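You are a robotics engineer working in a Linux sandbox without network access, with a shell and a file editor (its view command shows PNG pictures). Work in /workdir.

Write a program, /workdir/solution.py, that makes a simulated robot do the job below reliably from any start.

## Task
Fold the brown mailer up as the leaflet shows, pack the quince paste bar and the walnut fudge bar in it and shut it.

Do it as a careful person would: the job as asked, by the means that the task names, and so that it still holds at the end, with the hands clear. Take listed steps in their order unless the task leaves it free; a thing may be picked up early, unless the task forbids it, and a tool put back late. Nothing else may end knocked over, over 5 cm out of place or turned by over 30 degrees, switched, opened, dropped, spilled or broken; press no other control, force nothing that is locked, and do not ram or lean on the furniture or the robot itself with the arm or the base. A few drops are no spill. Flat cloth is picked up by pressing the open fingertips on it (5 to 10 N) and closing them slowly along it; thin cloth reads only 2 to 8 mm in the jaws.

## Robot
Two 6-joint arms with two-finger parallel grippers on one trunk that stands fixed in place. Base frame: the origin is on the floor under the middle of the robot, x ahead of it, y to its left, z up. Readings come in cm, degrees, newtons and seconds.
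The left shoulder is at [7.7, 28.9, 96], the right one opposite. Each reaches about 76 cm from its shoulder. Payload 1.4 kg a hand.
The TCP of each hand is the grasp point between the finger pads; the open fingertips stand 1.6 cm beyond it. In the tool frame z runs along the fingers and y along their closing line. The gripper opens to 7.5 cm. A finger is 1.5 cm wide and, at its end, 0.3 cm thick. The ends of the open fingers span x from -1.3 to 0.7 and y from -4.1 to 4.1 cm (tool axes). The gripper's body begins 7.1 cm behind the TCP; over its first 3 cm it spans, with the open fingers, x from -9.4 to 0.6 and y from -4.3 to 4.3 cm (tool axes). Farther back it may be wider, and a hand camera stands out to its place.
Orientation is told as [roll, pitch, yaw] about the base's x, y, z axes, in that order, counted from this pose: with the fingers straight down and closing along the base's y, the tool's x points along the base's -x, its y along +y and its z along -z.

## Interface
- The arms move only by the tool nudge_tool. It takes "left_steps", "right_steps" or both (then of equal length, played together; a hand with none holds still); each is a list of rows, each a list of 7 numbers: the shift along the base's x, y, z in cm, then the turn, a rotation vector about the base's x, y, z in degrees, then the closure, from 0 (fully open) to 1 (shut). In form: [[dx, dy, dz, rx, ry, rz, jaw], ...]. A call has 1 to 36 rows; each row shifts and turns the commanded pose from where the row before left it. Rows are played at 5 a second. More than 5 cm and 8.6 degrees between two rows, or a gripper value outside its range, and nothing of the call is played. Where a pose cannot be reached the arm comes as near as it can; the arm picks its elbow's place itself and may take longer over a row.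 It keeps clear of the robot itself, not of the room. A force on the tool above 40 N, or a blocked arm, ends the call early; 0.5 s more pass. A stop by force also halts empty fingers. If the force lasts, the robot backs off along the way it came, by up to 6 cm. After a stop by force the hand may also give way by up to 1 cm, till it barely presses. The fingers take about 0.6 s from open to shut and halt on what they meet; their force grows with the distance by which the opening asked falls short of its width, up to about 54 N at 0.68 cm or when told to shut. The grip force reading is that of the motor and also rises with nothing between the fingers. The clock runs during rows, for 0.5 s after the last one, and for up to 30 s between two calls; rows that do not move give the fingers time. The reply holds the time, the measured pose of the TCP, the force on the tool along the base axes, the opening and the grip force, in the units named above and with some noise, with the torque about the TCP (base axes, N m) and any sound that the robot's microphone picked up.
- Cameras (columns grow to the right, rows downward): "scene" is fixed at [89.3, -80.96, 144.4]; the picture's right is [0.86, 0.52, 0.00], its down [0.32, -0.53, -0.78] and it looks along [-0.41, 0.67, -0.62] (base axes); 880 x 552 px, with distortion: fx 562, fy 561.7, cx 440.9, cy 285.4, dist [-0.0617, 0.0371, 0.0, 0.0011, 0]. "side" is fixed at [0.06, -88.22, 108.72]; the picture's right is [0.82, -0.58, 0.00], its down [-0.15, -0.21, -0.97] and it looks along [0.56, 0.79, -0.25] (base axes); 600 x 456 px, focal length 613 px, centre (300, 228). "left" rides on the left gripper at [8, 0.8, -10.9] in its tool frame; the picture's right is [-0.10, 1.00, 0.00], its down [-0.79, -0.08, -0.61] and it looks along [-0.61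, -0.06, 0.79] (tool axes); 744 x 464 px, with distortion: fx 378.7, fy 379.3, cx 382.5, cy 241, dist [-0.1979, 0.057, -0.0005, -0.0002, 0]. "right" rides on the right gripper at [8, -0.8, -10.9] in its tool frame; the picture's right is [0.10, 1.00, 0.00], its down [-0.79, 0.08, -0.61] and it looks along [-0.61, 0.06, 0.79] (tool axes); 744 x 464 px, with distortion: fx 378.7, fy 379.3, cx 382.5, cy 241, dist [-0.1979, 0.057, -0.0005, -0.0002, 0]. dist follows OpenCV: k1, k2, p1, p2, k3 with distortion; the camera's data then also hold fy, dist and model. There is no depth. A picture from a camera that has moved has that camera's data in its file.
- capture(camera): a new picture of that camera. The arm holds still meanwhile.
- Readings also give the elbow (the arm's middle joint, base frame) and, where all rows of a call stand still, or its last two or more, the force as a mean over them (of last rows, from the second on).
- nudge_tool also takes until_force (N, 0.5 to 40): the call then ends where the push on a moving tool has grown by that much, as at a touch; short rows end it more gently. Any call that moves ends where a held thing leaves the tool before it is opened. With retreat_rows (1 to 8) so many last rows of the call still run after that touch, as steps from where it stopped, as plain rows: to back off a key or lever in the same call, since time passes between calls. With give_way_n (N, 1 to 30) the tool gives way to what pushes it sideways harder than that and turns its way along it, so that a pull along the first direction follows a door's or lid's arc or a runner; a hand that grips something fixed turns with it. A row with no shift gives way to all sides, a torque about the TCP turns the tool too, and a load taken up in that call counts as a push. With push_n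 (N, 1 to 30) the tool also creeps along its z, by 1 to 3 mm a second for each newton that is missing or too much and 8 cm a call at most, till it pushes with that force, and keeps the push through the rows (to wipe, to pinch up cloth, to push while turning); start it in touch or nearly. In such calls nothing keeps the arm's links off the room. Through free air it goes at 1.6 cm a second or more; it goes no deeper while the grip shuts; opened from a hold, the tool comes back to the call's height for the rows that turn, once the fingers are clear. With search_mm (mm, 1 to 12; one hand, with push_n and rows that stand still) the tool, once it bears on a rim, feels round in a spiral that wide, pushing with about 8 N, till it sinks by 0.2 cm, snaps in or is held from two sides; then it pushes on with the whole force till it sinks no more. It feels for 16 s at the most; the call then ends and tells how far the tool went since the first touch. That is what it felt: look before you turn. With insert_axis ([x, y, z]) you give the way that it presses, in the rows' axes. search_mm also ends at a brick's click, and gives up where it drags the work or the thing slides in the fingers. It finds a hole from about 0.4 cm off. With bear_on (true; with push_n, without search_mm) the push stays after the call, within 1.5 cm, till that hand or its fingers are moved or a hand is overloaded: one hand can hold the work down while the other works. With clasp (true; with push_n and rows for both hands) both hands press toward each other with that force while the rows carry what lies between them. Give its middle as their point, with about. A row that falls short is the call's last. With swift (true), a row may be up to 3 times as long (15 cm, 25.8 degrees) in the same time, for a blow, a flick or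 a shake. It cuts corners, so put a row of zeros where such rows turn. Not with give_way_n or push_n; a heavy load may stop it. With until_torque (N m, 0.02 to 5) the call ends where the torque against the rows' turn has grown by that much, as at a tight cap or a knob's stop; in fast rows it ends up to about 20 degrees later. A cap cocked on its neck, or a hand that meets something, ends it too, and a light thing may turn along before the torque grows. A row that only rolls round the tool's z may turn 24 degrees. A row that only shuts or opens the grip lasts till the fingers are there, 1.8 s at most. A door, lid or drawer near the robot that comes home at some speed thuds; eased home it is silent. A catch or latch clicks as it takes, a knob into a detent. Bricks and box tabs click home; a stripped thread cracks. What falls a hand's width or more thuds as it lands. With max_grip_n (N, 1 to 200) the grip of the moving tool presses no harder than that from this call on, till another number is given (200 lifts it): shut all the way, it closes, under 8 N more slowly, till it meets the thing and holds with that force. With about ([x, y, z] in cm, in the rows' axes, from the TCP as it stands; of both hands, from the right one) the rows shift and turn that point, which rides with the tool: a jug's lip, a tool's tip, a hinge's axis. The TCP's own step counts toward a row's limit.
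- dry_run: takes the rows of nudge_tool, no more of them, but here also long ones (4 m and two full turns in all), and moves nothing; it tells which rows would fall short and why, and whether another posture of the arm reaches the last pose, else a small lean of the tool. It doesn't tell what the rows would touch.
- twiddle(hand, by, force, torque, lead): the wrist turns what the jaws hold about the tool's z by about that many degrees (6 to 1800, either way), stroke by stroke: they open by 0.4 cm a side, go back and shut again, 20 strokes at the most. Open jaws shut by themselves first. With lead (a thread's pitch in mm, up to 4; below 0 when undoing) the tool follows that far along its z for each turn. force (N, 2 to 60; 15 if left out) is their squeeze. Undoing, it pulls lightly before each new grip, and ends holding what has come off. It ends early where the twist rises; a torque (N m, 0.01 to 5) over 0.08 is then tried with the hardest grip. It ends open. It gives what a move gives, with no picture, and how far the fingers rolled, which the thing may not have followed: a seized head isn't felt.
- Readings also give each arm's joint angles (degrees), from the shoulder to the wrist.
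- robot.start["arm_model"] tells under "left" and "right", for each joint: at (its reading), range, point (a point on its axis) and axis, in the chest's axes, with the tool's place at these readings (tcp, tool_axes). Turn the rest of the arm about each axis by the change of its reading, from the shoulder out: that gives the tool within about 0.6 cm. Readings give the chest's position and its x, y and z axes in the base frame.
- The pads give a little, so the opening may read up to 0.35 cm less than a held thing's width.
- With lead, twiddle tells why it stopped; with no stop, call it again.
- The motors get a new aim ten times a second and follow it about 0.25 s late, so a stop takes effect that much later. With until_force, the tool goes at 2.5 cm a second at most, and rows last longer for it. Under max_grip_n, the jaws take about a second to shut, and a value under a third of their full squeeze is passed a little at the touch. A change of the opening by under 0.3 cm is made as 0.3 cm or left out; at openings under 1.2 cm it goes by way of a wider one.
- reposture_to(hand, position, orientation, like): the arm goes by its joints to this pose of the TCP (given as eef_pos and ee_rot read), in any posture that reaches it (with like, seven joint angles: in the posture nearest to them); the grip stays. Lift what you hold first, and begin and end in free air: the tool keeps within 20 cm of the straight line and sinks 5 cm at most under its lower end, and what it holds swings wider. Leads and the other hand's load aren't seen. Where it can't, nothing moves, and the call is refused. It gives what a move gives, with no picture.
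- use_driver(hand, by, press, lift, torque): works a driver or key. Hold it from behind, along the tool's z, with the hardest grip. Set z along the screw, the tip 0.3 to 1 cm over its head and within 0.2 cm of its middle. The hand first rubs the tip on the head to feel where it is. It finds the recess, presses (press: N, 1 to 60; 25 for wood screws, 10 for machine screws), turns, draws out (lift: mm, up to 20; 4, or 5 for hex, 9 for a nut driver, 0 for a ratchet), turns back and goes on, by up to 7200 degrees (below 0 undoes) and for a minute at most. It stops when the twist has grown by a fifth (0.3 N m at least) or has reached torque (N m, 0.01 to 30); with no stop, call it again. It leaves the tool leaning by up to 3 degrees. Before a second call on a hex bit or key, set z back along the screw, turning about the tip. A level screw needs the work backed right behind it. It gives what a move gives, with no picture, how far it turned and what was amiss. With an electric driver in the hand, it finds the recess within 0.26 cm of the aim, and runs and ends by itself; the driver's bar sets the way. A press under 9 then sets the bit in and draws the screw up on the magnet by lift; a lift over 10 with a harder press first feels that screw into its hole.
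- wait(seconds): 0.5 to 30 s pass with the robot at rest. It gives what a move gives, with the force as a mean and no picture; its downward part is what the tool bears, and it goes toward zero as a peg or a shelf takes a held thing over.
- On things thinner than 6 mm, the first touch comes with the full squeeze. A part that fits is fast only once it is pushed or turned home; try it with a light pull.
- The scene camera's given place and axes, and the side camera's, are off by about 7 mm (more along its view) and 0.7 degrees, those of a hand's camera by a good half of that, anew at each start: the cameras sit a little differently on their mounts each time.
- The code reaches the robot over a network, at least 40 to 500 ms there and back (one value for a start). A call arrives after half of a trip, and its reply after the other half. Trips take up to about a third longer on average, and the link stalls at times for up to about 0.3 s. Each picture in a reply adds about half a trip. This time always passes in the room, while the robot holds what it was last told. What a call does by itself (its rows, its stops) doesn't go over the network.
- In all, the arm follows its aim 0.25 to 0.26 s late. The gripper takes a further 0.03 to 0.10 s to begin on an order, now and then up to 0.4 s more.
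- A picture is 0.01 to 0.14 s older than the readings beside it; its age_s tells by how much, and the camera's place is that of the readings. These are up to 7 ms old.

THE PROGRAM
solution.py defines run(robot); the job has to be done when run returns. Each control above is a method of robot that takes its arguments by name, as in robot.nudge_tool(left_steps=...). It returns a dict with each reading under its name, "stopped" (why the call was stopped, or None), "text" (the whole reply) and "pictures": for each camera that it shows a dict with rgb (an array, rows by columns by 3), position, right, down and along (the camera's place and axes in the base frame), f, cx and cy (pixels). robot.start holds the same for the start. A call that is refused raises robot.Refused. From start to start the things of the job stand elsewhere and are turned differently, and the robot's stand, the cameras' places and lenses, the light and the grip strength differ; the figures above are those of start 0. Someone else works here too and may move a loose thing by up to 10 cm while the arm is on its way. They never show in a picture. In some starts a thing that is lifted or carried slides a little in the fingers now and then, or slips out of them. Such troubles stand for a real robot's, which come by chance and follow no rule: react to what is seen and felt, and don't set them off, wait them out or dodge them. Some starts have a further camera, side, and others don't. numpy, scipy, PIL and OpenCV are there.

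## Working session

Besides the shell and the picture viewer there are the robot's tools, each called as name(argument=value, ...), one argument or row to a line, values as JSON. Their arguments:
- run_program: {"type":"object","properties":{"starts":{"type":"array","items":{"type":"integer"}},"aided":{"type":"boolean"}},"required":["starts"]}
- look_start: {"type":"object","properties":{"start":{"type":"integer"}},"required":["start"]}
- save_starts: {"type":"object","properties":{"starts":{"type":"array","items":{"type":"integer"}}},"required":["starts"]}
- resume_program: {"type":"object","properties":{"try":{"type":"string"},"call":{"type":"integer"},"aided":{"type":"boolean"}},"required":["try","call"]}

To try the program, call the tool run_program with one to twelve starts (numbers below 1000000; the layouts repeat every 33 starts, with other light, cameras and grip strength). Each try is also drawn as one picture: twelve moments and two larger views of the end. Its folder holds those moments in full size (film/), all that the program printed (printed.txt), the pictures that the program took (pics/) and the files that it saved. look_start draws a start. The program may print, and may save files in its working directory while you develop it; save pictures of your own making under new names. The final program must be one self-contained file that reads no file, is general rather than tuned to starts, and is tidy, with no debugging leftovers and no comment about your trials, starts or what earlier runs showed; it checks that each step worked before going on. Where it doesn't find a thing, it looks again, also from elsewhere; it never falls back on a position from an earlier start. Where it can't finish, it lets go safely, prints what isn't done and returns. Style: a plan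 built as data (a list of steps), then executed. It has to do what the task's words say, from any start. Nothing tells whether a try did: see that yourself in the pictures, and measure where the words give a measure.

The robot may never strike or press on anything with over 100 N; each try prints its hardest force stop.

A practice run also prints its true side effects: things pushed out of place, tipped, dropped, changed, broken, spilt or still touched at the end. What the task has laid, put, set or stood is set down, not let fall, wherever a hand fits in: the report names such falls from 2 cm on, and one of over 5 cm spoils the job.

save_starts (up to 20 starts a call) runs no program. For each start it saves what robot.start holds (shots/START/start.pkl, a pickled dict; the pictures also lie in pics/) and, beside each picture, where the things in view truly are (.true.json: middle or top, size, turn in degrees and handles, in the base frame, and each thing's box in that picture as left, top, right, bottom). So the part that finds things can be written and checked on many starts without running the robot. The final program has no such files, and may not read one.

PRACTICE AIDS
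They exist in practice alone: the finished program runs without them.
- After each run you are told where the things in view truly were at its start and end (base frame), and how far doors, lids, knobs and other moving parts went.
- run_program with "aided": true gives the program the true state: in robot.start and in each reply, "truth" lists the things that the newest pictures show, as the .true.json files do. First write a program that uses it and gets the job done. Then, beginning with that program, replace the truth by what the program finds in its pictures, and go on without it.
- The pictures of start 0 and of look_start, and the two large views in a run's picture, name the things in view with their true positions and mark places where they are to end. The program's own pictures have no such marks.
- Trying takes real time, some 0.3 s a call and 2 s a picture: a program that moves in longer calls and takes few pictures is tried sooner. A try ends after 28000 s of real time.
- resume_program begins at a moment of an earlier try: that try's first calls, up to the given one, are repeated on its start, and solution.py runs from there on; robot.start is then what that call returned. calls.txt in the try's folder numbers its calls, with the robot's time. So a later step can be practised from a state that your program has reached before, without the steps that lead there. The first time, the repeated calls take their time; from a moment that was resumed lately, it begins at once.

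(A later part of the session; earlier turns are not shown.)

```bash
cd /workdir; cat src/50_body.py src/55_looking.py
```

```text
# ---------------------------------------------------------------- moving

LONGEST_LEAD = vec(4, 4, 2.5)


class Body:
    """The robot with what it believes: moves the hands to true poses and takes pictures."""

    def __init__(self, robot):
        self.robot = robot
        self.arms = {name: Arm(name, robot.start) for name in HANDS}
        self.belief = Belief(self.arms)
        self.sounds, self.pictures = [], []
        self.depth = None               # how far from the robot the blank is to be folded
        self.bars = {}                  # each bar's place as last seen
        self.done = set()               # what was heard or felt to be done

    def read(self, reply):
        for arm in self.arms.values():
            arm.read(reply)
        self.sounds.append(reply.get("heard", ""))

    def wait(self, seconds):
        self.read(self.robot.wait(seconds=seconds))

    def picture(self, camera):
        return Picture(camera, self.robot.capture(camera=camera)["pictures"][camera], self.belief)

    def look(self, *cameras, shift=0.6, yaw=2.0):
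        """Fit the belief to new pictures, searching around if the mailer is not where it was. Gives how far it moved."""
        belief, before = self.belief, self.belief.place.copy()
        self.pictures = [self.picture(camera) for camera in ("scene",) + (cameras or HANDS)]
        belief.loosen(shift, yaw)
        if not belief.learn(self.pictures):
            belief.find(self.pictures, (14, 14, 45), (2, 2, 9))
            if not belief.learn(self.pictures):
                belief.reset(Belief.PLACE, before, (2, 2, 5))
                raise Trouble("the mailer is not to be seen")
        return np.linalg.norm((belief.place - before) * (1, 1, 0.2))

    def regain(self):
        """After a stop, the robot's command is not known exactly: set it anew. The hands have to be in free air."""
        for arm in self.arms.values():
            if arm.adrift:
                tilt = Rotation.from_matrix(arm.command[:3, :3] @ FINGERS_DOWN).as_euler("xyz", degrees=True)
                self.read(self.robot.reposture_to(hand=arm.name, position=arm.command[:3, 3].tolist(),
                                                  orientation=tilt.tolist(), like=np.insert(arm.asked, 2, 0).tolist()))
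                arm.adrift = False

    def reaches(self, routes, margin=2):
        for hand, route in routes.items():
            arm = self.arms[hand]
            joints = arm.posture(route[0])[0]
            for aim in route:
                joints, miss = arm.solve(aim.pose(), joints)
                if miss > 0.1 or abs(joints - arm.limits).min() < margin:
                    return False
        return True

    def travel(self, aims, pace=3.5, rest=0):
        """Go through free air, turning the tools the way round that their wrists allow; straight, where that can be."""
        routes = {}
        for hand, aim in aims.items():
            arm = self.arms[hand]
            last, routes[hand] = arm.posture(aim)[0], []
            for share in (0.25, 0.5, 0.75):
                joints = arm.goal + (last - arm.goal) * share
                tool = arm.foot(arm.flaws) @ arm.chain(joints + arm.flaws[:6])[0]
                via = replace(arm.aim.toward(aim, share), axes=tool[:3, :3])
                joints, miss = arm.solve(via.pose(), joints)
                if miss > 0.1 or abs(joints - arm.limits).min() < 6:
                    via = replace(via, point=carry(tool, via.at))
                routes[hand].append(via)
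            routes[hand].append(aim)
        self.move(routes, pace, rest)

    def move(self, routes, pace=2.0, rest=0, **options):
        """Take hands through their aims in step with each other, by `pace` cm a row, and slow down at the end."""
        routes = {hand: [route] if isinstance(route, Aim) else route for hand, route in routes.items()}
        arms = [self.arms[hand] for hand in routes]
        saved = [(arm.aim, arm.goal, arm.lead) for arm in arms]
        commands, legs = [], list(zip(*routes.values()))
        try:
            for number, leg in enumerate(legs, 1):
                count = max(rows_between(arm.aim, aim, pace) for arm, aim in zip(arms, leg))
                shares = np.arange(1, count + 1) / count
                for share in np.r_[shares[:-1], 1 - 0.25 / count, 1] if number == len(legs) else shares:
                    aims = [arm.aim.toward(aim, share) for arm, aim in zip(arms, leg)]
                    commands.append([(arm.command_for(aim), aim.jaw) for arm, aim in zip(arms, aims)])
                for arm, aim in zip(arms, leg):
                    arm.aim = aim
        except Trouble:
            for arm, state in zip(arms, saved):
                arm.aim, arm.goal, arm.lead = state
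            raise
        self.play(arms, commands + commands[-1:] * rest, **options)

    def play(self, arms, commands, **options):
        """Send the hands' commands as rows, in as few calls as they fit in."""
        rows = {arm.name: [] for arm in arms}
        for command in commands:
            goals = [arm.chain(joints)[0] for arm, (joints, _) in zip(arms, command)]
            steps = [np.r_[goal[:3, 3] - arm.command[:3, 3], turn_between(arm.command[:3, :3], goal[:3, :3])]
                     for arm, goal in zip(arms, goals)]
            parts = 1 + int(max(max(np.linalg.norm(step[:3]) / 4.9, np.linalg.norm(step[3:]) / 8.4) for step in steps))
            for arm, step, goal, (joints, jaw) in zip(arms, steps, goals, command):
                arm.command, arm.asked, arm.jaw = goal, joints, float(np.clip(jaw, 0, 1))
                rows[arm.name] += [[*(step / parts).tolist(), arm.jaw]] * parts
        for first in range(0, len(rows[arms[0].name]), 36):
            reply = self.robot.nudge_tool(**{f"{hand}_steps": own[first:first + 36] for hand, own in rows.items()},
                                          **options)
            fault = reply["stopped"] or next((f"{key}: {reply[key]}" for key in reply if "out of reach" in key), None)
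            if fault:
                for arm in arms:
                    arm.asked = np.array(reply[f"{arm.name}_joint angles"])[JOINTS]
            self.read(reply)
            if fault:
                for arm in arms:
                    arm.take_as_commanded()
                    arm.adrift = True
                if "held thing left" in fault:
                    return
                raise Trouble(f"the move was cut short ({fault})")

    def trace(self, routes, pace=0.5, rest=0):
        """Push hands from aim to aim, and after each aim make up for what they fell short of it."""
        leads = {hand: np.zeros(3) for hand in routes}
        for aims in zip(*routes.values()):
            self.move({hand: aim.moved(leads[hand], aim.force) for hand, aim in zip(routes, aims)}, pace, rest)
            for hand, aim in zip(routes, aims):
                miss = aim.point - self.arms[hand].tip(aim.at)
                leads[hand] = np.clip(leads[hand] + 0.8 * miss, -LONGEST_LEAD, LONGEST_LEAD)

    def at(self, u, v, z):
        """A point given in the mailer's axes."""
        return carry(self.belief.poses()["floor"], (u, v, z))

    def way(self, u, v, z):
        """A direction given in the mailer's axes."""
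        return turn(UP * self.belief.place[2]) @ vec(u, v, z)

    def panel(self, name, angles=()):
        """A panel's pose, with some creases at other angles than they are believed to be."""
        return panel_poses(self.belief.place, [dict(angles).get(c, self.belief.angle(c)) for c in CREASES])[name]

    def local(self, point):
        return carry(np.linalg.inv(self.belief.poses()["floor"]), point)


def rows_between(first, second, pace):
    distance = np.linalg.norm(carry(first.pose(), second.at) - second.point)
    twist = np.linalg.norm(turn_between(first.axes, second.axes))
    return int(np.ceil(max(distance / pace, twist / 7, np.linalg.norm(second.force - first.force) / 4,
                           abs(second.jaw - first.jaw) * 3, 0.1)))


def leaning(lean, toward, camera):
    """A tool that leans from upright toward one level direction, with its camera toward another."""
    upright = np.stack([unit(camera), np.cross(-UP, unit(camera)), -UP], 1)
    return turn(np.cross(UP, unit(toward)) * lean) @ upright


def bearing(degrees):
    return vec(cos(degrees), sin(degrees), 0)


def pad(axes, toward, opening=FULL_OPENING):
    """The inner corner of the fingertip that lies toward a direction, in the tool's axes."""
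    return TIP + (0, np.sign(axes[:, 1] @ toward) * opening / 2, 0)



def level(vector):
    return vector * (1, 1, 0)


def withdrawn(aim, distance):
    return aim.moved(-distance * aim.axes[:, 2])


def viewpoint(target, direction, distance, rise):
    """The aim at which a hand's camera sees a target, clear of the open fingers, from this direction and rise."""
    tool = leaning(70 - rise, direction, direction)
    return Aim(target + distance * (cos(rise) * direction + sin(rise) * UP) + tool @ (TIP - CAMERA), tool, 0)


# ---------------------------------------------------------------- looking round

VIEWS = ((115, 48, 42), (150, 44, 55), (85, 40, 50))        # bearing, distance and rise of the hands' cameras


def stand_back(body):
    """Take both hands clear of the mailer and look at it, from one side after another till it is seen."""
    middle = np.clip(body.at(0, 0, 4), (40, -10, 0), (47, 10, 100))
    for side, distance, rise in VIEWS:
        body.travel({hand: viewpoint(middle, bearing(-SIDE[hand] * side), distance, rise) for hand in HANDS}, rest=1)
        body.regain()
        with suppress(Trouble):
            return body.look()
    raise Trouble("the mailer is not to be seen")


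def survey(body):
    """Find the flat blank on the table, and from close views of it learn the errors of the arms and cameras."""
    belief = body.belief
    for side, distance, rise in VIEWS:
        body.travel({hand: viewpoint(vec(44, 0, TABLE), bearing(-SIDE[hand] * side), distance + 4, rise)
                     for hand in HANDS}, rest=1)
        pictures = [body.picture(camera) for camera in ("scene",) + HANDS]
        belief.reset(Belief.PLACE, (43, 0, 0), 1)
        belief.find(pictures, (21, 30, 180), (3, 3, 10))
        if belief.learn(pictures):
            break
    else:
        raise Trouble("the mailer is not to be seen")
    body.depth = np.clip(belief.place[0] - 3, 38, 43)
    middle = np.clip(body.at(0, 6, 0), (38, -4, 0), (46, 4, 100))
    for x, y, z, lean, toward, camera in ((-4, 15, 14, 5, 0, 180), (-2, 12, 10, 40, 90, 180), (2, 14, 9, 30, 160, 200),
                                          (0, 16, 15, 15, 90, 100), (-3, 13, 9, 35, 100, 110)):
        body.travel({hand: Aim(middle + (x, -s * y, z), leaning(lean, bearing(-s * toward), bearing(-s * camera)), 0)
                     for hand, s in SIDE.items()}, rest=2)
        pictures = [body.picture(hand) for hand in HANDS]
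        for picture in pictures:
            belief.see_fingertips(picture)
        if not belief.learn(pictures):
            body.look()
    body.done.add("survey")
```

```bash
cd /workdir; cat src/60_skills.py
```

```text
# ---------------------------------------------------------------- handling the card

HEEL = vec(0.7, 0, 1.6)         # the corner of a fingertip on the camera's side
# Pairs of places on the blank's rim between which two fingertips can hold it, in both orders and on both halves.
NOOKS = [[(s * u, v) for u, v in pair[::order]] for s, order, pair in product((1, -1), (1, -1), (
    [(14.6, 6.2), (-14.6, -6.2)], [(10.3, 12.2), (-10.3, 12.2)], [(10.3, 12.2), (-14.6, -6.2)],
    [(8.2, 22.6), (-14.6, -6.2)], [(8.2, 22.6), (2.5, -12.2)], [(3, 28.6), (3, -12.2)]))]
EAR_FOLDED = 70
AHEAD = vec(1, 0, 0)
FACING = vec(41, 0, -90)        # the mailer's place once its front and back wall stand: lid away from the robot


def hand_toward(direction):
    return "left" if direction[1] > 0 else "right"


def homeward(body, hand, point):
    return unit(level(body.arms[hand].points[0] - point))


def ease_off(body, shifts):
    """Take the push off hands where they have got to, and draw them away."""
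    routes = {}
    for hand, shift in shifts.items():
        arm = body.arms[hand]
        here = replace(arm.aim, point=arm.tip(arm.aim.at))
        routes[hand] = [here.moved(0.1 * unit(shift)), here.moved(shift)]
    body.move(routes)


def crosswise(body):
    """Where the flat blank is to lie: with its lid to the left or to the right, whichever is nearer."""
    yaw = 180 * round(body.belief.place[2] / 180)
    return vec(body.depth, -9 * cos(yaw), yaw)


def slide_routes(place, motion, nooks, lean):
    """The aims of two fingertips that stand on the table and carry the flat blank along between two of its nooks."""
    floors = [panel_poses(place + motion * share, [])["floor"] for share in np.linspace(0, 1, 7)]
    points = np.array([carry(floor, [(u, v, 0) for u, v in nooks]) for floor in floors])
    routes = {}
    for hand, own, other in zip(HANDS, points.swapaxes(0, 1), points.swapaxes(0, 1)[::-1]):
        inwards, ways = unit(other - own), unit(np.gradient(own, axis=0))
        backs = np.cross(UP, inwards) * SIDE[hand]
        aims = [Aim(point, leaning(np.interp(point[0], (28, 56), (3, lean)), back, back), 1,
                    2.5 * inward + 1.2 * (way - UP), HEEL) for point, inward, way, back in zip(own, inwards, ways, backs)]
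        routes[hand] = [aims[0].moved(-2 * inwards[0] + 7 * UP), aims[0].moved(-1.5 * inwards[0] + 0.7 * UP),
                        aims[0].moved(-1.2 * inwards[0], -1.5 * UP), aims[0].moved(0, 2.5 * inwards[0] - 1.2 * UP)] + aims
    return routes


def slide_blank(body):
    """Take the flat blank between two fingertips, and slide and turn it as far toward its place as they reach."""
    place = body.belief.place.copy()
    gap = crosswise(body) - place

    def skew(routes):
        """How far the fingertips stand behind one another, at the worst; too near the robot counts as well."""
        left, right = (np.array([aim.point for aim in routes[hand]]) for hand in HANDS)
        return np.degrees(np.arccos(unit(left - right)[:, 1].min())) + 8 * max(0, 29 - np.r_[left, right][:, 0].min())

    for share, lean in product((1, 0.8, 0.6, 0.4, 0.2), (15, 30)):
        choices = sorted((slide_routes(place, gap * share, nooks, lean) for nooks in NOOKS), key=skew)
        routes = next((routes for routes in choices if skew(routes) < 48 and body.reaches(routes)), None)
        if routes:
            break
    else:
        raise Trouble("the mailer is out of reach")
    body.travel({hand: route[0] for hand, route in routes.items()})
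    if body.look() > 1:
        raise Trouble("the mailer has been moved")
    body.move({hand: route[1] for hand, route in routes.items()}, pace=2.5)
    body.move({hand: route[2:4] for hand, route in routes.items()}, pace=0.6, rest=1)
    body.trace({hand: route[4:] for hand, route in routes.items()}, pace=1)
    ease_off(body, {hand: 6 * UP - level(route[-1].force) / 4 for hand, route in routes.items()})
    body.belief.state[Belief.PLACE] += gap * share
    body.belief.loosen(1.5, 5)


def hold_down(body, hand, point, tool, press=20):
    down = Aim(point, tool, 1)
    body.move({hand: [withdrawn(down, 7), withdrawn(down, 0.7)]}, pace=3)
    body.move({hand: down.moved(0, -press * UP)}, pace=0.6)


def against_holder(body, hand, aims, **options):
    """Take one hand through its aims while the other holds the mailer down and takes up half the sideways push."""
    hold = body.arms[OTHER[hand]].aim
    body.move({hand: aims, OTHER[hand]: [hold.moved(0, hold.force * UP - level(aim.force) / 2) for aim in aims]},
              **options)


def spot(name, reach, along, depth=0.0):
    """A point of the flat blank: from a panel's hinge outward, along the hinge, and below the panel's middle."""
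    panel = PANELS[name]
    return panel.pivot + panel.out * reach + panel.axis * along - UP * depth


def springback(name, angle):
    """The moment with which a crease resists being folded slowly."""
    return PANELS[name].stiffness * min(angle, 0.35 * angle + 12)


def pry(body, hand, name, along, push, angle=34):
    """Press a finger against a flat panel's edge and raise it by friction, so that it stays a little off the table."""
    panel = PANELS[name]
    out = body.way(*panel.out)
    tool = leaning(15, out, np.cross(out, UP) * -np.sign(np.cross(out, UP)[0]))
    edge = spot(name, panel.reach, along, 0.05)
    touch = Aim(body.at(*edge), tool, 0.55, at=pad(tool, out, 0.45 * FULL_OPENING))
    body.travel({hand: touch.moved(1.5 * out + 6 * UP)})
    body.move({hand: touch.moved(1.2 * out + 0.7 * UP)}, pace=3)
    route = [touch.moved(1.2 * out, -2 * UP), touch.moved(0, -2 * UP - 5 * out), touch.moved(0, -2 * UP - push * out)]
    against_holder(body, hand, route, pace=0.5)
    route = []
    for now in np.linspace(0, angle, 5):
        place = body.panel(name, {name: now})
        force = place[:3, :3] @ (-push * panel.out + UP * (1 + 2 * springback(name, now) / panel.reach))
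        route.append(replace(touch, point=carry(place, edge), force=force))
    against_holder(body, hand, route, pace=0.2, rest=10)
    here = replace(touch, point=body.arms[hand].tip(touch.at))
    against_holder(body, hand, [here.moved(0.5 * out), here.moved(2 * out)], pace=1)
    body.belief.guess(name, 10, 8)


def pry_open(body, hand, name, along):
    """Pry a flat panel up, harder each time, till a fingertip fits under its edge."""
    for push in (15, 18, 21):
        if body.belief.angle(name) < 9:
            pry(body, hand, name, along, push)
            body.look()
    if body.belief.angle(name) < 7:
        raise Trouble(f"the {name} does not come off the table")


def pressing(body, name, angles, point, tool, extra=0.0):
    """The aim at which a shut fingertip holds a panel, and the creases that it hangs on, at these angles."""
    place = body.panel(name, angles)
    force = springback(name, angles[name]) / ((point - PANELS[name].pivot) @ PANELS[name].out) + extra
    return Aim(carry(place, point), tool, 1, place[:3, 2] * force)


def near_side(body):
    """The sign of u on the robot's side, when the mailer lies crosswise."""
    return -np.sign(body.way(1, 0, 0)[0])


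def wall_aims(body, name, angles, reach=4.6, **options):
    """The aims at which a fingertip holds the front or the back wall at these angles."""
    panel = PANELS[name]
    point = spot(name, reach, 3 * near_side(body) * panel.axis[0], 0.4)
    tool = leaning(55, body.way(*panel.out), -AHEAD)
    return [pressing(body, name, {name: angle}, point, tool, **options) for angle in angles]


def slip_under(body, hand, name, u, depth):
    """Slide a shut fingertip along the table under the raised edge of a panel."""
    panel = PANELS[name]
    out = body.way(*panel.out)
    low = Aim(body.at(u, 0, 0.3) + out * (panel.hinge + panel.reach), leaning(55, out, -AHEAD), 1)
    body.move({hand: [low.moved(2 * out + 2 * UP), low.moved(1.5 * out, -1.5 * UP)]}, pace=1.5)
    body.trace({hand: [low.moved(-share * depth * out, -3 * out) for share in (0.3, 0.7, 1)]})


def raise_front_wall(body):
    body.belief.settle()
    back, u = body.way(0, 1, 0), 3 * near_side(body)
    hand, tool = hand_toward(-back), leaning(25, back, -AHEAD)
    body.travel({OTHER[hand]: Aim(body.at(u, 6, 10), tool, 1)})
    hold_down(body, OTHER[hand], body.at(u, 2, BOARD), tool)
    pry_open(body, hand, "front wall", -u)
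    slip_under(body, hand, "front wall", u, 1.8)
    body.belief.guess("front wall", 50, 15)
    body.trace({hand: wall_aims(body, "front wall", (25, 45, 65, 85, 100, 100))})
    body.move({hand: [aim.moved(0) for aim in wall_aims(body, "front wall", (70, 40))]})
    ease_off(body, {hand: -6 * back + 5 * UP, OTHER[hand]: 3 * back + 9 * UP})


def raise_back_wall(body):
    """Lift the lid by its tuck flap till the back wall stays off the table, then get behind that wall and raise it."""
    back, u = body.way(0, 1, 0), 3 * near_side(body)
    hand, holding, tool = hand_toward(back), leaning(32, -back, -AHEAD), leaning(55, back, -AHEAD)
    holder = OTHER[hand]

    def around(radius, angle):
        return Aim(body.at(u, 5.65 + radius * cos(angle), radius * sin(angle)), tool, 1)

    body.travel({holder: Aim(body.at(0, -6, 13), holding, 1), hand: Aim(body.at(0, 32, 12), leaning(15, back, -AHEAD), 0.55)})
    lying = body.belief.angle("back wall") < 20
    if lying and body.belief.angle("tuck flap") < 9:
        body.move({holder: Aim(body.at(0, 10, 9), holding, 1)}, pace=3)
        hold_down(body, holder, body.at(u, 17.5, BOARD), holding)
        pry_open(body, hand, "tuck flap", u)
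        ease_off(body, {holder: 8 * UP})
    hold_down(body, holder, body.at(u, -1.5, BOARD), holding)
    body.belief.guess("back wall", 50, 15)
    if lying:
        slip_under(body, hand, "tuck flap", u, 3)
        body.move({hand: [around(19.7 - angle / 90, angle) for angle in range(10, 101, 15)]}, pace=1.2, rest=8)
        body.move({hand: [around(20, 80), around(24, 55)]}, pace=2.5)
    body.move({hand: [around(25, 30), around(17, 11)]}, pace=2.5)
    body.trace({hand: [around(9, 19)] + wall_aims(body, "back wall", (40, 55, 70, 85, 100, 100))})
    body.move({hand: [aim.moved(0) for aim in wall_aims(body, "back wall", (70, 40))]})
    ease_off(body, {hand: 5 * back + 1 * UP, holder: -3 * back + 9 * UP})
    body.move({hand: body.arms[hand].aim.moved(14 * back + 5 * UP)}, pace=3)
    body.belief.guess("lid", 0, 5)


def squeeze_walls(body, angle=148):
    """Fold the front and the back wall toward each other, so far that they spring back to upright."""
    walls = {hand_toward(body.way(*PANELS[name].out)): name for name in ("front wall", "back wall")}
    outs = {hand: body.way(*PANELS[name].out) for hand, name in walls.items()}
    firsts = {hand: wall_aims(body, name, [body.belief.angle(name)], 5.2)[0] for hand, name in walls.items()}
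    body.travel({hand: aim.moved((17 if walls[hand] == "back wall" else 8) * outs[hand] + 6 * UP)
                 for hand, aim in firsts.items()})
    body.move({hand: [aim.moved(4 * outs[hand]), aim.moved(outs[hand])] for hand, aim in firsts.items()})
    routes = {}
    for hand, name in walls.items():
        routes[hand] = [aim.moved(0, level(aim.force) * 0.7) for aim in wall_aims(body, name, (70, 85), 4.9)]
        routes[hand] += wall_aims(body, name, (100, 115, 130), 4.9)
        routes[hand] += wall_aims(body, name, [141], 4.9, extra=6) + wall_aims(body, name, [angle] * 3, 4.9, extra=13)
    body.trace(routes, rest=2)
    body.wait(4)
    body.move({hand: [aim.moved(0, aim.force * share) for aim, share in zip(wall_aims(body, name, (120, 95, 70)), (0.6, 0.1, 0))]
               for hand, name in walls.items()}, pace=1)
    body.move({hand: body.arms[hand].aim.moved(9 * outs[hand] + 3 * UP) for hand in HANDS})
    for name in walls.values():
        body.belief.guess(name, 87, 6)
    for hand in HANDS:
        body.belief.guess(f"{hand} front ear", -7, 10)
        body.belief.guess(f"{hand} back ear", -15, 12)
    body.belief.guess("lid", -6, 5)
    body.belief.loosen(1.5, 4)


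def gap_to(body, goal):
    return np.r_[goal[:2] - body.belief.place[:2], wrap(goal[2] - body.belief.place[2])]


def turn_by_front_wall(body):
    """Pinch the standing front wall and turn the mailer to face the robot, as far as the wrist allows."""
    place, wall, gap = body.belief.place.copy(), body.panel("front wall"), gap_to(body, FACING)
    hand = hand_toward(body.at(0, -20, 0))
    grip, floor = carry(wall, spot("front wall", 2.6, 0)), body.panel("floor")
    upright = wall[:3, :3] @ PANELS["front wall"].out

    def stroke(side, share):
        across = side * wall[:3, 0]
        start = pose(grip, np.stack([across, np.cross(-upright, across), -upright], 1))
        places = [panel_poses(place + gap * part, [])["floor"] @ np.linalg.inv(floor) @ start
                  for part in np.linspace(0, share, 7)]
        return [Aim(there[:3, 3], there[:3, :3], 1) for there in places]

    side, share = next((side, share) for share in np.linspace(1, 0, 11) for side in (1, -1)
                       if body.reaches({hand: stroke(side, share)}, margin=8))
    route = stroke(side, share)
    start = replace(route[0], jaw=0.55)
    body.travel({hand: start.moved(9 * upright)})
    body.move({hand: start})
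    body.move({hand: route[0]}, rest=4, max_grip_n=15)
    body.move({hand: route[1:]}, pace=1)
    end = replace(route[-1], jaw=0.6)
    body.move({hand: [end, end]}, rest=2)
    body.move({hand: end.moved(9 * UP)})
    body.belief.state[Belief.PLACE] += gap * share
    body.belief.loosen(1, 4)
    for name in ("front wall", "back wall"):
        body.belief.guess(name, body.belief.angle(name) - 2, 3)


def in_box(hand, out=15, back=28, roll=0):
    """A tool that leans to its own side and toward the robot, its camera turned from the robot toward that side."""
    up = unit(vec(-np.tan(np.radians(back)), -SIDE[hand] * np.tan(np.radians(out)), 1))
    return leaning(np.degrees(np.arccos(up[2])), level(up), bearing(180 + SIDE[hand] * roll))


def fold_ear(body, hand, wall, angle=146):
    """Sweep an ear inward past square. The fingertip pushes low, so that the ear's wall is swayed little."""
    name, end = f"{hand} {wall} ear", 1 if wall == "back" else -1

    def aim(now, reach, height):
        back = np.interp(now, (30, 90), (10, 20) if wall == "back" else (20, 5))
        point = vec(SIDE[hand] * (9 + reach), end * (5.65 + height), -0.25)
        push = pressing(body, name, {name: now}, point, in_box(hand, 30, back, -72))
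        return push.moved(0, push.force - UP * np.linalg.norm(push.force) * 0.6 * (now > 80))

    first = aim(body.belief.angle(name) - 25, 4.4, 2.2).moved(0)
    outside = first.moved(body.way(SIDE[hand] * 6, 0, 0))
    body.move({hand: [outside.moved(8 * UP), outside, first]}, pace=2)
    path = [(10, 4.4, 2.2), (40, 4.3, 2.4), (70, 4, 2.8), (95, 3.7, 2.6), (115, 3.7, 2.1), (132, 3.7, 1.7)]
    body.trace({hand: [aim(*step) for step in path + [(angle, 3.7, 1.3)] * 3]}, rest=1)
    body.move({hand: [aim(115, 3.7, 1.5).moved(0, -UP), aim(90, 3.7, 1.5).moved(0), aim(65, 3.7, 1.5).moved(0)]}, pace=1)
    body.move({hand: body.arms[hand].aim.moved(body.way(SIDE[hand] * 6, 0, 4))})
    body.belief.guess(name, 85, 10)


def fold_ears(body, hand):
    body.travel({hand: Aim(body.at(SIDE[hand] * 20, 0, 13), in_box(hand, 30, 5, -72), 1)})
    hold_floor(body, OTHER[hand])
    for wall in ("front", "back"):
        if body.belief.angle(f"{hand} {wall} ear") < EAR_FOLDED:
            fold_ear(body, hand, wall)
            body.belief.guess(f"{wall} wall", min(body.belief.angle(f"{wall} wall"), 81), 4)
    leave_floor(body, OTHER[hand])


def flap(hand, rise, curl):
    """The crease angles of a side flap whose outer wall has risen and whose inner wall has curled so far."""
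    return {f"{hand} outer wall": rise, f"{hand} wall top": curl / 2, f"{hand} inner wall": curl / 2}


def astride(body, hand, lean, back=25):
    """A tool whose jaws close across a side wall, leaning outward and toward the robot."""
    front = body.way(0, -1, 0)
    return turn(np.cross(UP, body.way(SIDE[hand], 0, 0)) * lean) @ leaning(back, front, front)


def pry_flap(body, hand, push):
    """Press a finger against a side flap's edge and curl it up by friction."""
    name, out = f"{hand} inner wall", body.way(SIDE[hand], 0, 0)
    edge = spot(name, 5.9, 0, 0.05)

    def aim(curl, push):
        place, tool = body.panel(name, flap(hand, 0, curl)), astride(body, hand, 15 - curl / 3, 0)
        force = place[:3, :3] @ (-push * PANELS[name].out + UP * (1 + 2 * springback(name, curl / 2) / 5.9))
        return Aim(carry(place, edge), tool, 0.55, force, pad(tool, out, 0.45 * FULL_OPENING))

    touch = aim(0, 0).moved(0)
    body.travel({hand: touch.moved(1.2 * out + 8 * UP)})
    body.move({hand: touch.moved(1.2 * out + 0.7 * UP)}, pace=3)
    against_holder(body, hand, [touch.moved(1.2 * out, -2 * UP), touch.moved(0, -2 * UP - 0.8 * push * out)], pace=0.5)
    for curl, share in ((0, 0.8), (10, 1), (25, 1), (40, 0.8), (55, 0.6)):
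        against_holder(body, hand, [aim(curl, push * share)], pace=0.2, rest=6 * (curl > 50))
    here = replace(body.arms[hand].aim, point=body.arms[hand].tip(touch.at))
    against_holder(body, hand, [here.moved(0.5 * out), here.moved(4.5 * out)], pace=1)
    body.belief.guess(f"{hand} wall top", 10, 6)
    body.belief.guess(name, 10, 6)


def roll_aims(body, hand, path):
    """Aims for the inner fingertip on a side flap. Where no opening is given, the outer one backs the outer wall."""
    name, out = f"{hand} inner wall", body.way(SIDE[hand], 0, 0)
    point, aims = spot(name, 4.4, 0, 0.2) - (0, 1, 0), []
    for rise, curl, lean, opening in path:
        tool = astride(body, hand, lean, np.interp(lean, (30, 55), (25, 12)))
        push = pressing(body, name, flap(hand, rise, curl), point, tool)
        if opening is None:
            opening = (9.55 - abs(body.local(push.point)[0])) / cos(lean)
            push.force = push.force * UP - 2 * out
        aims.append(replace(push, jaw=1 - opening / FULL_OPENING, at=pad(tool, -out, opening)))
    return aims


def straighten_walls(body, hand):
    """Nudge the front and the back wall upright: leaning, they hold their ears too high for a side flap to roll over."""
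    out, back = body.way(SIDE[hand], 0, 0), body.way(0, 1, 0)
    touch = Aim(body.at(SIDE[hand] * 7.5, -6.2, 3.2), in_box(hand, 30, 20, -72), 1)
    body.travel({hand: touch.moved(-3.5 * back + 8 * UP)})
    body.move({hand: [touch.moved(-3.5 * back), touch.moved(0, 2 * back)]}, pace=1.5, rest=6)
    body.move({hand: [touch.moved(-1.5 * back), touch.moved(-3 * back + 11 * UP)]}, pace=1.5)
    touch = Aim(body.at(SIDE[hand] * 7.8, 6.5, 2.8), astride(body, hand, 50, 0), 1)
    way_in = [touch.moved(10 * out + 5 * back + 10 * UP), touch.moved(8 * out + 5 * back), touch.moved(5 * back)]
    body.travel({hand: touch.moved(10 * out - 8 * back + 12 * UP)})
    body.move({hand: way_in}, pace=2.5)
    body.move({hand: touch.moved(0, -2 * back)}, pace=1, rest=6)
    body.move({hand: [touch.moved(1.5 * back), touch.moved(8 * out + 2 * back), touch.moved(12 * out + 8 * UP)]})
    for name in ("front wall", "back wall"):
        body.belief.guess(name, 86, 4)


def hold_floor(body, hand):
    tool = in_box(hand, 10, 24)
    body.travel({hand: Aim(body.at(SIDE[hand] * 4, -5, 13), tool, 1)})
    hold_down(body, hand, body.at(SIDE[hand] * 2, -0.3, BOARD), tool)


def leave_floor(body, hand):
    ease_off(body, {hand: -12 * in_box(hand, 10, 24)[:, 2]})
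    body.move({hand: body.arms[hand].aim.moved(body.way(SIDE[hand] * 14, 0, 0))}, pace=3)


def roll_flap(body, hand):
    """Roll a side flap up, over the ears and down into the box, and squeeze it till its tabs click into the floor."""
    out = body.way(SIDE[hand], 0, 0)
    if body.belief.angle(f"{hand} outer wall") < 25:
        low = Aim(body.at(SIDE[hand] * 21.5, -1, 0.4), astride(body, hand, 55, 12), 1)
        body.move({hand: [low.moved(3 * out + 2 * UP), low.moved(2 * out), low.moved(-0.8 * out)]}, pace=1.5)
        path = [(10, 28, 55, 0), (30, 40, 55, 0), (50, 50, 45, 3), (70, 62, 35, 6)]
    else:
        path = [(40, 45, 35, 6), (60, 58, 35, 6)]
        body.travel({hand: roll_aims(body, hand, path)[0].moved(2 * out + 2 * UP)})
    body.trace({hand: roll_aims(body, hand, path + [(84, 78, 30, 6.6), (90, 95, 22, None), (90, 110, 14, None)])})
    leave_floor(body, OTHER[hand])
    body.trace({hand: roll_aims(body, hand, [(90, 120, 6, None)] + [(90, curl, 0, None) for curl in (135, 150, 162)])})


def lock_flap(body, hand):
    """Squeeze a rolled flap till its tabs stand over the slots, then ease the grip and stroke it down till they click."""
    arm, tool = body.arms[hand], astride(body, hand, 0)
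    shut = Aim(body.at(SIDE[hand] * 8.8, -1, 2.1), tool, 1)
    body.sounds.clear()
    for squeeze, grip, push in ((25, 6, 8), (35, 5, 12), (45, 8, 15)):
        body.move({hand: replace(shut.moved(body.way(-SIDE[hand] * 0.5, 0, 0)), jaw=0.58)}, rest=2)
        body.move({hand: shut}, rest=8, max_grip_n=squeeze)
        if arm.opening < 1.2:
            body.move({hand: shut}, rest=4, max_grip_n=grip)
            body.move({hand: shut.moved(-0.5 * UP, -push * UP)}, rest=6)
        if "click" in "".join(body.sounds):
            body.done.add(f"{hand} lock")
            break
    angles = (89.6, 81, 98) if f"{hand} lock" in body.done else (90, 70, 109) if arm.opening < 1.2 else (50, 35, 35)
    for name, angle in zip(flap(hand, 0, 0), angles):
        body.belief.guess(name, angle, 0.3 if arm.opening < 1.2 else 15)
    here = replace(shut, point=arm.tip())
    body.move({hand: [here, replace(here, jaw=0.5)]}, rest=2)
    body.move({hand: arm.aim.moved(-9 * tool[:, 2])})
    body.belief.loosen(1, 4)


def fold_side(body, hand):
    """Fold a side flap over its ears into a double wall."""
    belief = body.belief
    if belief.angle(f"{hand} outer wall") > 80:
        above = Aim(body.at(SIDE[hand] * 8.9, -1, 11), astride(body, hand, 0), 0.58)
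        body.travel({hand: above})
    else:
        hold_floor(body, OTHER[hand])
        if f"{OTHER[hand]} lock" not in body.done:
            straighten_walls(body, hand)
        for push in (8, 10, 12):
            if sum(map(belief.angle, flap(hand, 0, 0))) < 9:
                pry_flap(body, hand, push)
                body.look()
        roll_flap(body, hand)
    lock_flap(body, hand)
    if f"{hand} lock" in body.done:
        for wall in ("front", "back"):
            belief.guess(f"{hand} {wall} ear", 89.5, 0.3)
            belief.guess(f"{wall} wall", 89.5, 1.5)
```

```bash
cd /workdir; cat src/65_bars.py src/70_lid.py src/80_plan.py
```

```text
# ---------------------------------------------------------------- handling the bars

BAR_GRIP = 5
TABLE_GRID = np.moveaxis(np.mgrid[18:76:0.2, -66:60:0.2, TABLE:TABLE + 1][..., 0], 0, -1)
WORK_WIDTH = 37         # the folding needs the table clear this far to either side


@dataclass(frozen=True)
class Bar:
    """A kind of bar: its wrapper's colour, its size, and the height at which it is to lie in the box."""
    name: str
    colour: str
    size: tuple
    shelf: float

    def sightings(self, picture, height):
        """The patches of its colour that have its size: for each how poor the view is, and the place (x, y, yaw)."""
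        plane = TABLE_GRID + UP * (height + 0.62 * self.size[2])
        coloured = sample(picture.likeness(self.colour), picture.project(plane)) > 0.5
        count, patches = cv2.connectedComponents(cv2.dilate(coloured.astype(np.uint8), np.ones((13, 13), np.uint8)))
        for patch in range(1, count):
            points = plane[coloured & (patches == patch)]
            middle, sides, yaw = cv2.minAreaRect(points[:, :2].astype(np.float32))
            yaw += 90 * (sides[1] > sides[0])
            sight = turn(-UP * yaw) @ (picture.place[:3, 3] - (*middle, points[0, 2]))
            expected = self.size[:2] + self.size[2] * abs(sight[:2] / sight[2])
            if (abs(np.sort(sides)[::-1] - expected) < (1.8, 1.2)).all() and len(points) > 350:
                place = vec(*middle, yaw)
                cut = sample(picture.hidden, picture.project(self.rim(place) + points[0] * UP), 1).any()
                yield np.linalg.norm(sight) + 100 * cut, place

    def find(self, pictures, height=0.0):
        """Its place as the best view shows it, or None."""
        found = [sighting for picture in pictures for sighting in self.sightings(picture, height)]
        return min(found, key=lambda sighting: sighting[0])[1] if found else None

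    def rim(self, place):
        corners = block(np.linspace(-0.5, 0.5, 7), (-0.5, 0.5), [0]) * self.size
        return carry(pose(level(place), turn(UP * place)), corners)


QUINCE = Bar("quince paste bar", "red", (13.0, 4.6, 1.9), BOARD)
FUDGE = Bar("walnut fudge bar", "yellow", (12.5, 4.4, 1.7), BOARD + QUINCE.size[2])


def find_bar(body, bar):
    """Look for a bar on the table in the last pictures, and then from other places."""
    body.bars[bar] = bar.find(body.pictures)
    for y, side in ((36, 170), (20, 150), (46, 185)):
        if body.bars[bar] is None:
            body.travel({hand: viewpoint(vec(50, -s * y, TABLE), bearing(-s * side), 44, 50) for hand, s in SIDE.items()},
                        rest=1)
            pictures = [body.picture(camera) for camera in ("scene",) + HANDS]
            body.bars[bar] = bar.find(pictures)
    if body.bars[bar] is None:
        raise Trouble(f"the {bar.name} is not to be seen")
    return body.bars[bar]


def bar_grips(body, hand, place, leans=(20, 30)):
    """The ways to hold a bar across its middle that a hand reaches; the tool leans toward one end of it."""
    middle, end = vec(*place[:2], TABLE + 0.55), bearing(place[2])
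    end = end * np.sign(end @ homeward(body, hand, middle))
    grips = [Aim(middle, leaning(lean, side * end, side * end), 0) for lean in leans for side in (1, -1)]
    return [grip for grip in grips if body.reaches({hand: [over_bar(grip), grip]}, margin=5)]


def over_bar(grip):
    """The aim from which the hand's camera sees the whole of a bar that it is about to take."""
    return grip.moved(9 * UP + 6 * unit(level(grip.axes[:, 0])))


def rake(body, hand, place):
    """Hook both fingertips behind a bar that lies out of reach and draw it nearer."""
    middle = vec(*place[:2], TABLE + 0.6)
    home, across = homeward(body, hand, middle), bearing(place[2] + 90)
    way = unit(home + 0.5 * across * np.sign(across @ home))
    beyond = -(4.2 + 6 * abs(bearing(place[2]) @ way)) * way
    hook = Aim(middle, leaning(48, way, way), 0.3)
    body.travel({hand: hook.moved(7 * UP + 4 * way)})
    body.move({hand: [hook.moved(beyond + 3 * UP), hook.moved(beyond)]}, pace=1.5)
    body.move({hand: hook.moved(9 * way, 1.5 * way)}, pace=1)
    ease_off(body, {hand: 7 * UP - 2 * way})


def apart(first, second):
    """How far two places of a bar are from each other, its turn included."""
    return np.linalg.norm([*(first - second)[:2], wrap(2 * (first - second)[2]) / 20])


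def take_bar(body, bar, leans):
    """Go to a bar, looking twice more on the way, grip it lightly and lift it just off the table. Gives the hand."""
    place = find_bar(body, bar)
    hand = hand_toward(place)
    if not bar_grips(body, hand, place, leans):
        rake(body, hand, place)
        raise Trouble(f"the {bar.name} had to be drawn nearer first")
    for _ in range(4):
        grips = bar_grips(body, hand, place, leans)
        if not grips:
            break
        body.travel({hand: over_bar(grips[0])}, rest=1)
        aimed, place = place, bar.find([body.picture(hand)])
        if place is None:
            break
        if apart(place, aimed) < 2.5:
            tool = turn(UP * wrap(2 * (place - aimed)[2]) / 2) @ grips[0].axes
            grip = Aim(vec(*place[:2], grips[0].point[2]), tool, 0)
            body.move({hand: grip.moved(3.5 * UP)}, rest=1)
            last = bar.find([body.picture(hand)])
            if last is not None and apart(last, place) < 1.2:
                body.move({hand: grip}, pace=1.2)
                body.move({hand: replace(grip, jaw=1)}, rest=9, max_grip_n=BAR_GRIP)
                body.move({hand: replace(grip.moved(1.6 * UP), jaw=1)}, pace=1)
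                still_held(body, hand, bar)
                return hand
    raise Trouble(f"the {bar.name} has been moved")


def still_held(body, hand, bar):
    if abs(body.arms[hand].opening - bar.size[1]) > 0.6:
        raise Trouble(f"the {bar.name} is not in the jaws")


def set_bar_down(body, hand, bar, aim):
    """Lower a held bar till it rests, open the jaws a little and draw them out."""
    still_held(body, hand, bar)
    body.move({hand: [aim.moved(1.3 * UP), aim.moved(-0.2 * UP)]}, pace=1.2, rest=1)
    free = replace(aim, jaw=1 - (bar.size[1] + 0.9) / FULL_OPENING)
    body.move({hand: free}, rest=3)
    body.move({hand: [free.moved(2.5 * UP), free.moved(9 * UP)]}, pace=1.5)


def room_around(body, bar, place):
    """How far a bar at this place lies from the blank's way to where it is folded, and from the room for folding."""
    rim = bar.rim(place)
    card = np.vstack([panel.rim[::3] for panel in PANELS.values()])
    swept = np.vstack([carry(pose(level(there), turn(UP * there)), card)
                       for there in np.linspace(body.belief.place, crosswise(body), 9)])
    return min(np.linalg.norm(rim[:, None] - swept, axis=2).min() - 1, abs(rim[:, 1]).min() - WORK_WIDTH)


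def out_of_the_way(body, bar):
    place = body.bars.get(bar)
    return place is not None and room_around(body, bar, place) > -0.5 and bar_grips(body, hand_toward(place), place, [20])


def clear_bar(body, bar):
    """Put a bar aside where it is clear of the folding, unless it lies so already."""
    find_bar(body, bar)
    if out_of_the_way(body, bar):
        return
    hand = take_bar(body, bar, (20, 30))
    held = body.arms[hand].aim
    spots = [vec(x, -SIDE[hand] * y, 0) for y in (42, 45, 48) for x in (43, 47)]
    spot = max(spots, key=lambda place: min(room_around(body, bar, place), 2))
    end = unit(level(held.axes[:, 0]))
    aside = Aim(vec(*spot[:2], TABLE + 0.55), turn(UP * wrap(180 - np.degrees(np.arctan2(end[1], end[0])))) @ held.axes, 1)
    body.travel({hand: aside.moved(1.3 * UP)}, pace=2)
    set_bar_down(body, hand, bar, aside)
    body.bars[bar] = spot


def pack_bar(body, bar):
    """Lay a bar lengthwise in the middle of the box, on whatever lies there already."""
    hand = take_bar(body, bar, [20])
    out = body.way(SIDE[hand], 0, 0)
    inside = Aim(body.at(0, -0.2, bar.shelf + 0.55), turn(body.way(11, 0, 0)) @ leaning(20, out, out), 1)
    above = replace(inside, point=body.at(0, -1.5, 8.5))
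    body.travel({hand: replace(inside, point=body.at(SIDE[hand] * 22, -3, 2.5))}, pace=2)
    still_held(body, hand, bar)
    if body.look(hand) > 1:
        inside, above = replace(inside, point=body.at(0, -0.2, bar.shelf + 0.55)), replace(inside, point=body.at(0, -1.5, 8.5))
    body.move({hand: [above.moved(20 * out), above]}, pace=2)
    still_held(body, hand, bar)
    body.move({hand: replace(inside, point=body.at(0, -0.6, 6))}, pace=1)
    set_bar_down(body, hand, bar, inside)
    body.move({hand: viewpoint(body.at(0, 0, 2), body.way(SIDE[hand] * 0.95, -0.3, 0), 28, 62)}, pace=3, rest=1)
    place = bar.find([body.picture(hand)], bar.shelf)
    if place is not None and abs(body.local(place)[0]) < 1.5:
        body.done.add(bar)


# ---------------------------------------------------------------- shutting the lid

def slanting(out, up, lean):
    """A tool that lies in a panel's plane and leans outward from `up`, its camera on the outer side."""
    along, across = -sin(lean) * out - cos(lean) * up, cos(lean) * out - sin(lean) * up
    return np.stack([across, np.cross(along, across), along], 1)


def tuck_grip(body, hand, tuck, lid, press=0.0, jaw=1):
    """The aim at which a hand pinches the tuck flap and presses down through the lid, so that the box stays put."""
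    place = body.panel("tuck flap", {"tuck flap": max(tuck, 8 - lid), "lid": lid})
    tool = slanting(place[:3, 0] * SIDE[hand], place[:3, 1], 38)
    return Aim(carry(place, spot("tuck flap", 1.6, 0)), tool, jaw, -press * UP)


def pinch_tuck(body, hand):
    angles = body.belief.angle("tuck flap"), body.belief.angle("lid")
    first = tuck_grip(body, hand, *angles, jaw=0.4)
    body.travel({hand: withdrawn(first, 6).moved(body.way(SIDE[hand] * 10, 0, 0))})
    body.move({hand: [withdrawn(first, 6), first]}, pace=1.5)
    body.move({hand: tuck_grip(body, hand, *angles)}, rest=4, max_grip_n=20)


def release_tuck(body, hand, tuck, lid):
    body.move({hand: [tuck_grip(body, hand, tuck, lid), tuck_grip(body, hand, tuck, lid, jaw=0.6)]}, pace=0.5, rest=2)
    clear = withdrawn(body.arms[hand].aim, 7)
    body.move({hand: [clear, clear.moved(body.way(SIDE[hand] * 16, 0, 0))]})
    body.belief.guess("tuck flap", tuck, 8)
    body.belief.guess("lid", lid, 8)


def fold_wing(body, hand):
    """Sweep a wing forward and squeeze it against the lid, so far that it springs back to square."""
    name, holder, place = f"{hand} wing", OTHER[hand], body.panel("lid", {"lid": 0})
    tool = slanting(place[:3, 0] * SIDE[hand], place[:3, 1], 60) @ turn(180 * UP)

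    def fork(now, share, opening=None):
        point, opening = vec(SIDE[hand] * 12.3, 18.4, -0.2), opening or 2.3 + 4.1 * sin(np.clip(now, -20, 90))
        push = pressing(body, name, {name: now, "lid": 0}, point, tool)
        return replace(push, jaw=1 - opening / FULL_OPENING, at=pad(tool, place[:3, 2], opening), force=push.force * share)

    pinch_tuck(body, holder)
    body.move({holder: tuck_grip(body, holder, 0, 0, 8)}, pace=0.5)
    start = min(body.belief.angle(name) - 25, 60)
    first = fork(start, 0)
    body.travel({hand: withdrawn(first, 6)})
    body.move({hand: first})
    sweep = [fork(now, 0.6) for now in np.linspace(start + 35, 128, 6)]
    body.trace({hand: sweep + [fork(138, 0.5, 3.8), fork(150, 0.3, 2.3)]}, rest=1)
    body.wait(5)
    body.move({hand: [fork(130, 0.2, 4.5), fork(100, 0), fork(70, 0)]}, pace=0.8)
    body.move({hand: body.arms[hand].aim.moved(body.way(SIDE[hand] * 12, 0, 3))})
    release_tuck(body, holder, 0, 0)
    body.belief.guess(name, 90, 8)


def crease_tuck(body, hand="right", angle=95):
    """Bend the tuck flap forward, and then the lid, till its wings are in the box."""
    pinch_tuck(body, hand)
    now = body.belief.angle("tuck flap")
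    body.move({hand: [tuck_grip(body, hand, *step, 7) for step in np.linspace((now, -3), (angle, -15), 8)]}, pace=0.5, rest=12)
    body.move({hand: [tuck_grip(body, hand, 75, -8, 4), tuck_grip(body, hand, 52, 0, 4)]}, pace=0.5)
    body.trace({hand: [tuck_grip(body, hand, *step, 3) for step in ((48, 12), (45, 22), (42, 29), (38, 35))]}, rest=2)
    body.wait(3)
    body.move({hand: tuck_grip(body, hand, 43, 26)}, pace=0.5)
    release_tuck(body, hand, 48, 16)


def back_box(body, hand):
    """Set a finger against the middle of the back wall, nudging the box a little to be sure of the touch."""
    out, back = body.way(SIDE[hand], 0, 0), body.way(0, 1, 0)
    tool = turn(UP * 11 * SIDE[hand]) @ turn(body.way(-8, 0, 0)) @ leaning(45, out, -out)
    touch = Aim(body.at(-SIDE[hand] * 1.5, 6.3, 4.6), tool, 1)
    body.travel({hand: touch.moved(14 * out + 2.5 * back + 5 * UP)})
    body.move({hand: [touch.moved(2 * out + 2.5 * back + 3 * UP), touch.moved(2 * back)]})
    body.move({hand: touch}, pace=0.4, rest=2)


def tuck_in(body, hand="right", opening=3.7):
    """With one finger on the tuck flap and one on the lid, steer the flap inside the front wall and shut the lid."""
    back_box(body, OTHER[hand])
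    body.look(shift=1, yaw=4)
    out, backer = body.way(SIDE[hand], 0, 0), body.arms[OTHER[hand]]
    backing = replace(backer.aim, point=backer.tip())

    def tool_for(lid):
        return turn(body.way(max(lid - 34, 12), 0, 0)) @ leaning(18, out, out)

    def fork(now, lid):
        push = pressing(body, "tuck flap", {"tuck flap": now, "lid": lid}, spot("tuck flap", 3.3, 0, 0.35), tool_for(lid))
        return replace(push, jaw=1 - opening / FULL_OPENING, at=pad(push.axes, body.way(0, -1, 0), opening),
                       force=push.force * np.interp(now, (55, 105), (0, 1)))

    def cap(lid, push, opening=6.5):
        place, tool = body.panel("lid", {"lid": lid}), tool_for(min(lid, 70))
        return Aim(carry(place, spot("lid", 8.2, 0, 0.35)), tool, 1 - opening / FULL_OPENING, push * place[:3, 2],
                   pad(tool, UP, opening))

    first = fork(body.belief.angle("tuck flap") - 15, body.belief.angle("lid"))
    body.travel({hand: withdrawn(first, 4)})
    body.move({hand: first}, pace=1.5)
    path = [(54, 26), (59, 37), (67, 45), (80, 47), (95, 49), (107, 51), (112, 52), (112, 58), (111, 64), (109, 70), (109, 70)]
    forks = [fork(*step) for step in path]
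    body.trace({hand: forks, backer.name: [backing.moved(0, -0.7 * level(aim.force)) for aim in forks]}, rest=1)
    body.move({hand: [cap(71, 2, opening), cap(72, 2)], backer.name: [backing, backing.moved(body.way(0, 1, 0))]}, pace=0.5)
    body.move({hand: [cap(80, 3), cap(90, 4), cap(92, 10)]}, pace=0.5, rest=25)
    ease_off(body, {hand: 8 * UP, backer.name: -8 * backing.axes[:, 2]})
    body.belief.guess("lid", 88, 10)
    body.belief.guess("tuck flap", 88, 10)
    body.belief.loosen(1, 4)


# ---------------------------------------------------------------- the plan

def folded(least, *creases):
    return lambda body: min(map(body.belief.angle, creases)) >= least


def noted(what):
    return lambda body: what in body.done


def placed(goal, leeway):
    return lambda body: (abs(gap_to(body, goal(body))) < leeway).all()


@dataclass
class Step:
    goal: str
    action: Callable
    check: Callable
    tries: int = 3


PLAN = [
    Step("find the mailer", survey, noted("survey"), 2),
    *(Step(f"clear the {bar.name} out of the way", partial(clear_bar, bar=bar), partial(out_of_the_way, bar=bar), 5)
      for bar in (QUINCE, FUDGE)),
    Step("lay the blank crosswise", slide_blank, placed(crosswise, (1.8, 2.5, 7)), 7),
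    Step("raise the front wall", raise_front_wall, folded(35, "front wall")),
    Step("raise the back wall", raise_back_wall, folded(35, "back wall")),
    Step("stand both walls upright", squeeze_walls, folded(78, "front wall", "back wall")),
    Step("turn the mailer to face the robot", turn_by_front_wall, placed(lambda body: FACING, (1.5, 2.5, 5)), 5),
    *(Step(f"fold the {hand} ears in", partial(fold_ears, hand=hand),
           folded(EAR_FOLDED, f"{hand} front ear", f"{hand} back ear")) for hand in HANDS),
    *(Step(f"fold and lock the {hand} side wall", partial(fold_side, hand=hand), noted(f"{hand} lock"))
      for hand in reversed(HANDS)),
    *(Step(f"pack the {bar.name}", partial(pack_bar, bar=bar), noted(bar), 4) for bar in (QUINCE, FUDGE)),
    *(Step(f"fold the {hand} wing", partial(fold_wing, hand=hand), folded(82, f"{hand} wing")) for hand in HANDS),
    Step("fold the tuck flap", crease_tuck, folded(38, "tuck flap")),
    Step("shut the lid", tuck_in, folded(85, "lid")),
]


def let_go(body):
    """Take the push off both hands, open their jaws a little and draw them out."""
    for hand, arm in body.arms.items():
        free = Aim(arm.tip(), arm.true_pose()[:3, :3], max(0, 1 - (arm.opening + 1) / FULL_OPENING))
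        with suppress(Trouble):
            body.move({hand: free}, rest=3)
            body.move({hand: withdrawn(free, 8)})


def carry_out(body, step):
    """Try a step, and stand back and look after each try, till its check holds."""
    for _ in range(step.tries):
        if step.check(body):
            break
        try:
            step.action(body)
        except (Trouble, body.robot.Refused) as trouble:
            print(f"{step.goal}: {trouble}")
            let_go(body)
        stand_back(body)
    return step.check(body)


def run(robot):
    body = Body(robot)
    for number, step in enumerate(PLAN):
        try:
            if carry_out(body, step):
                continue
        except (Trouble, robot.Refused) as trouble:
            print(f"{step.goal}: {trouble}")
            let_go(body)
        print("Not done:", "; ".join(step.goal for step in PLAN[number:]))
        return
    print("The mailer is folded, packed and shut.")
```

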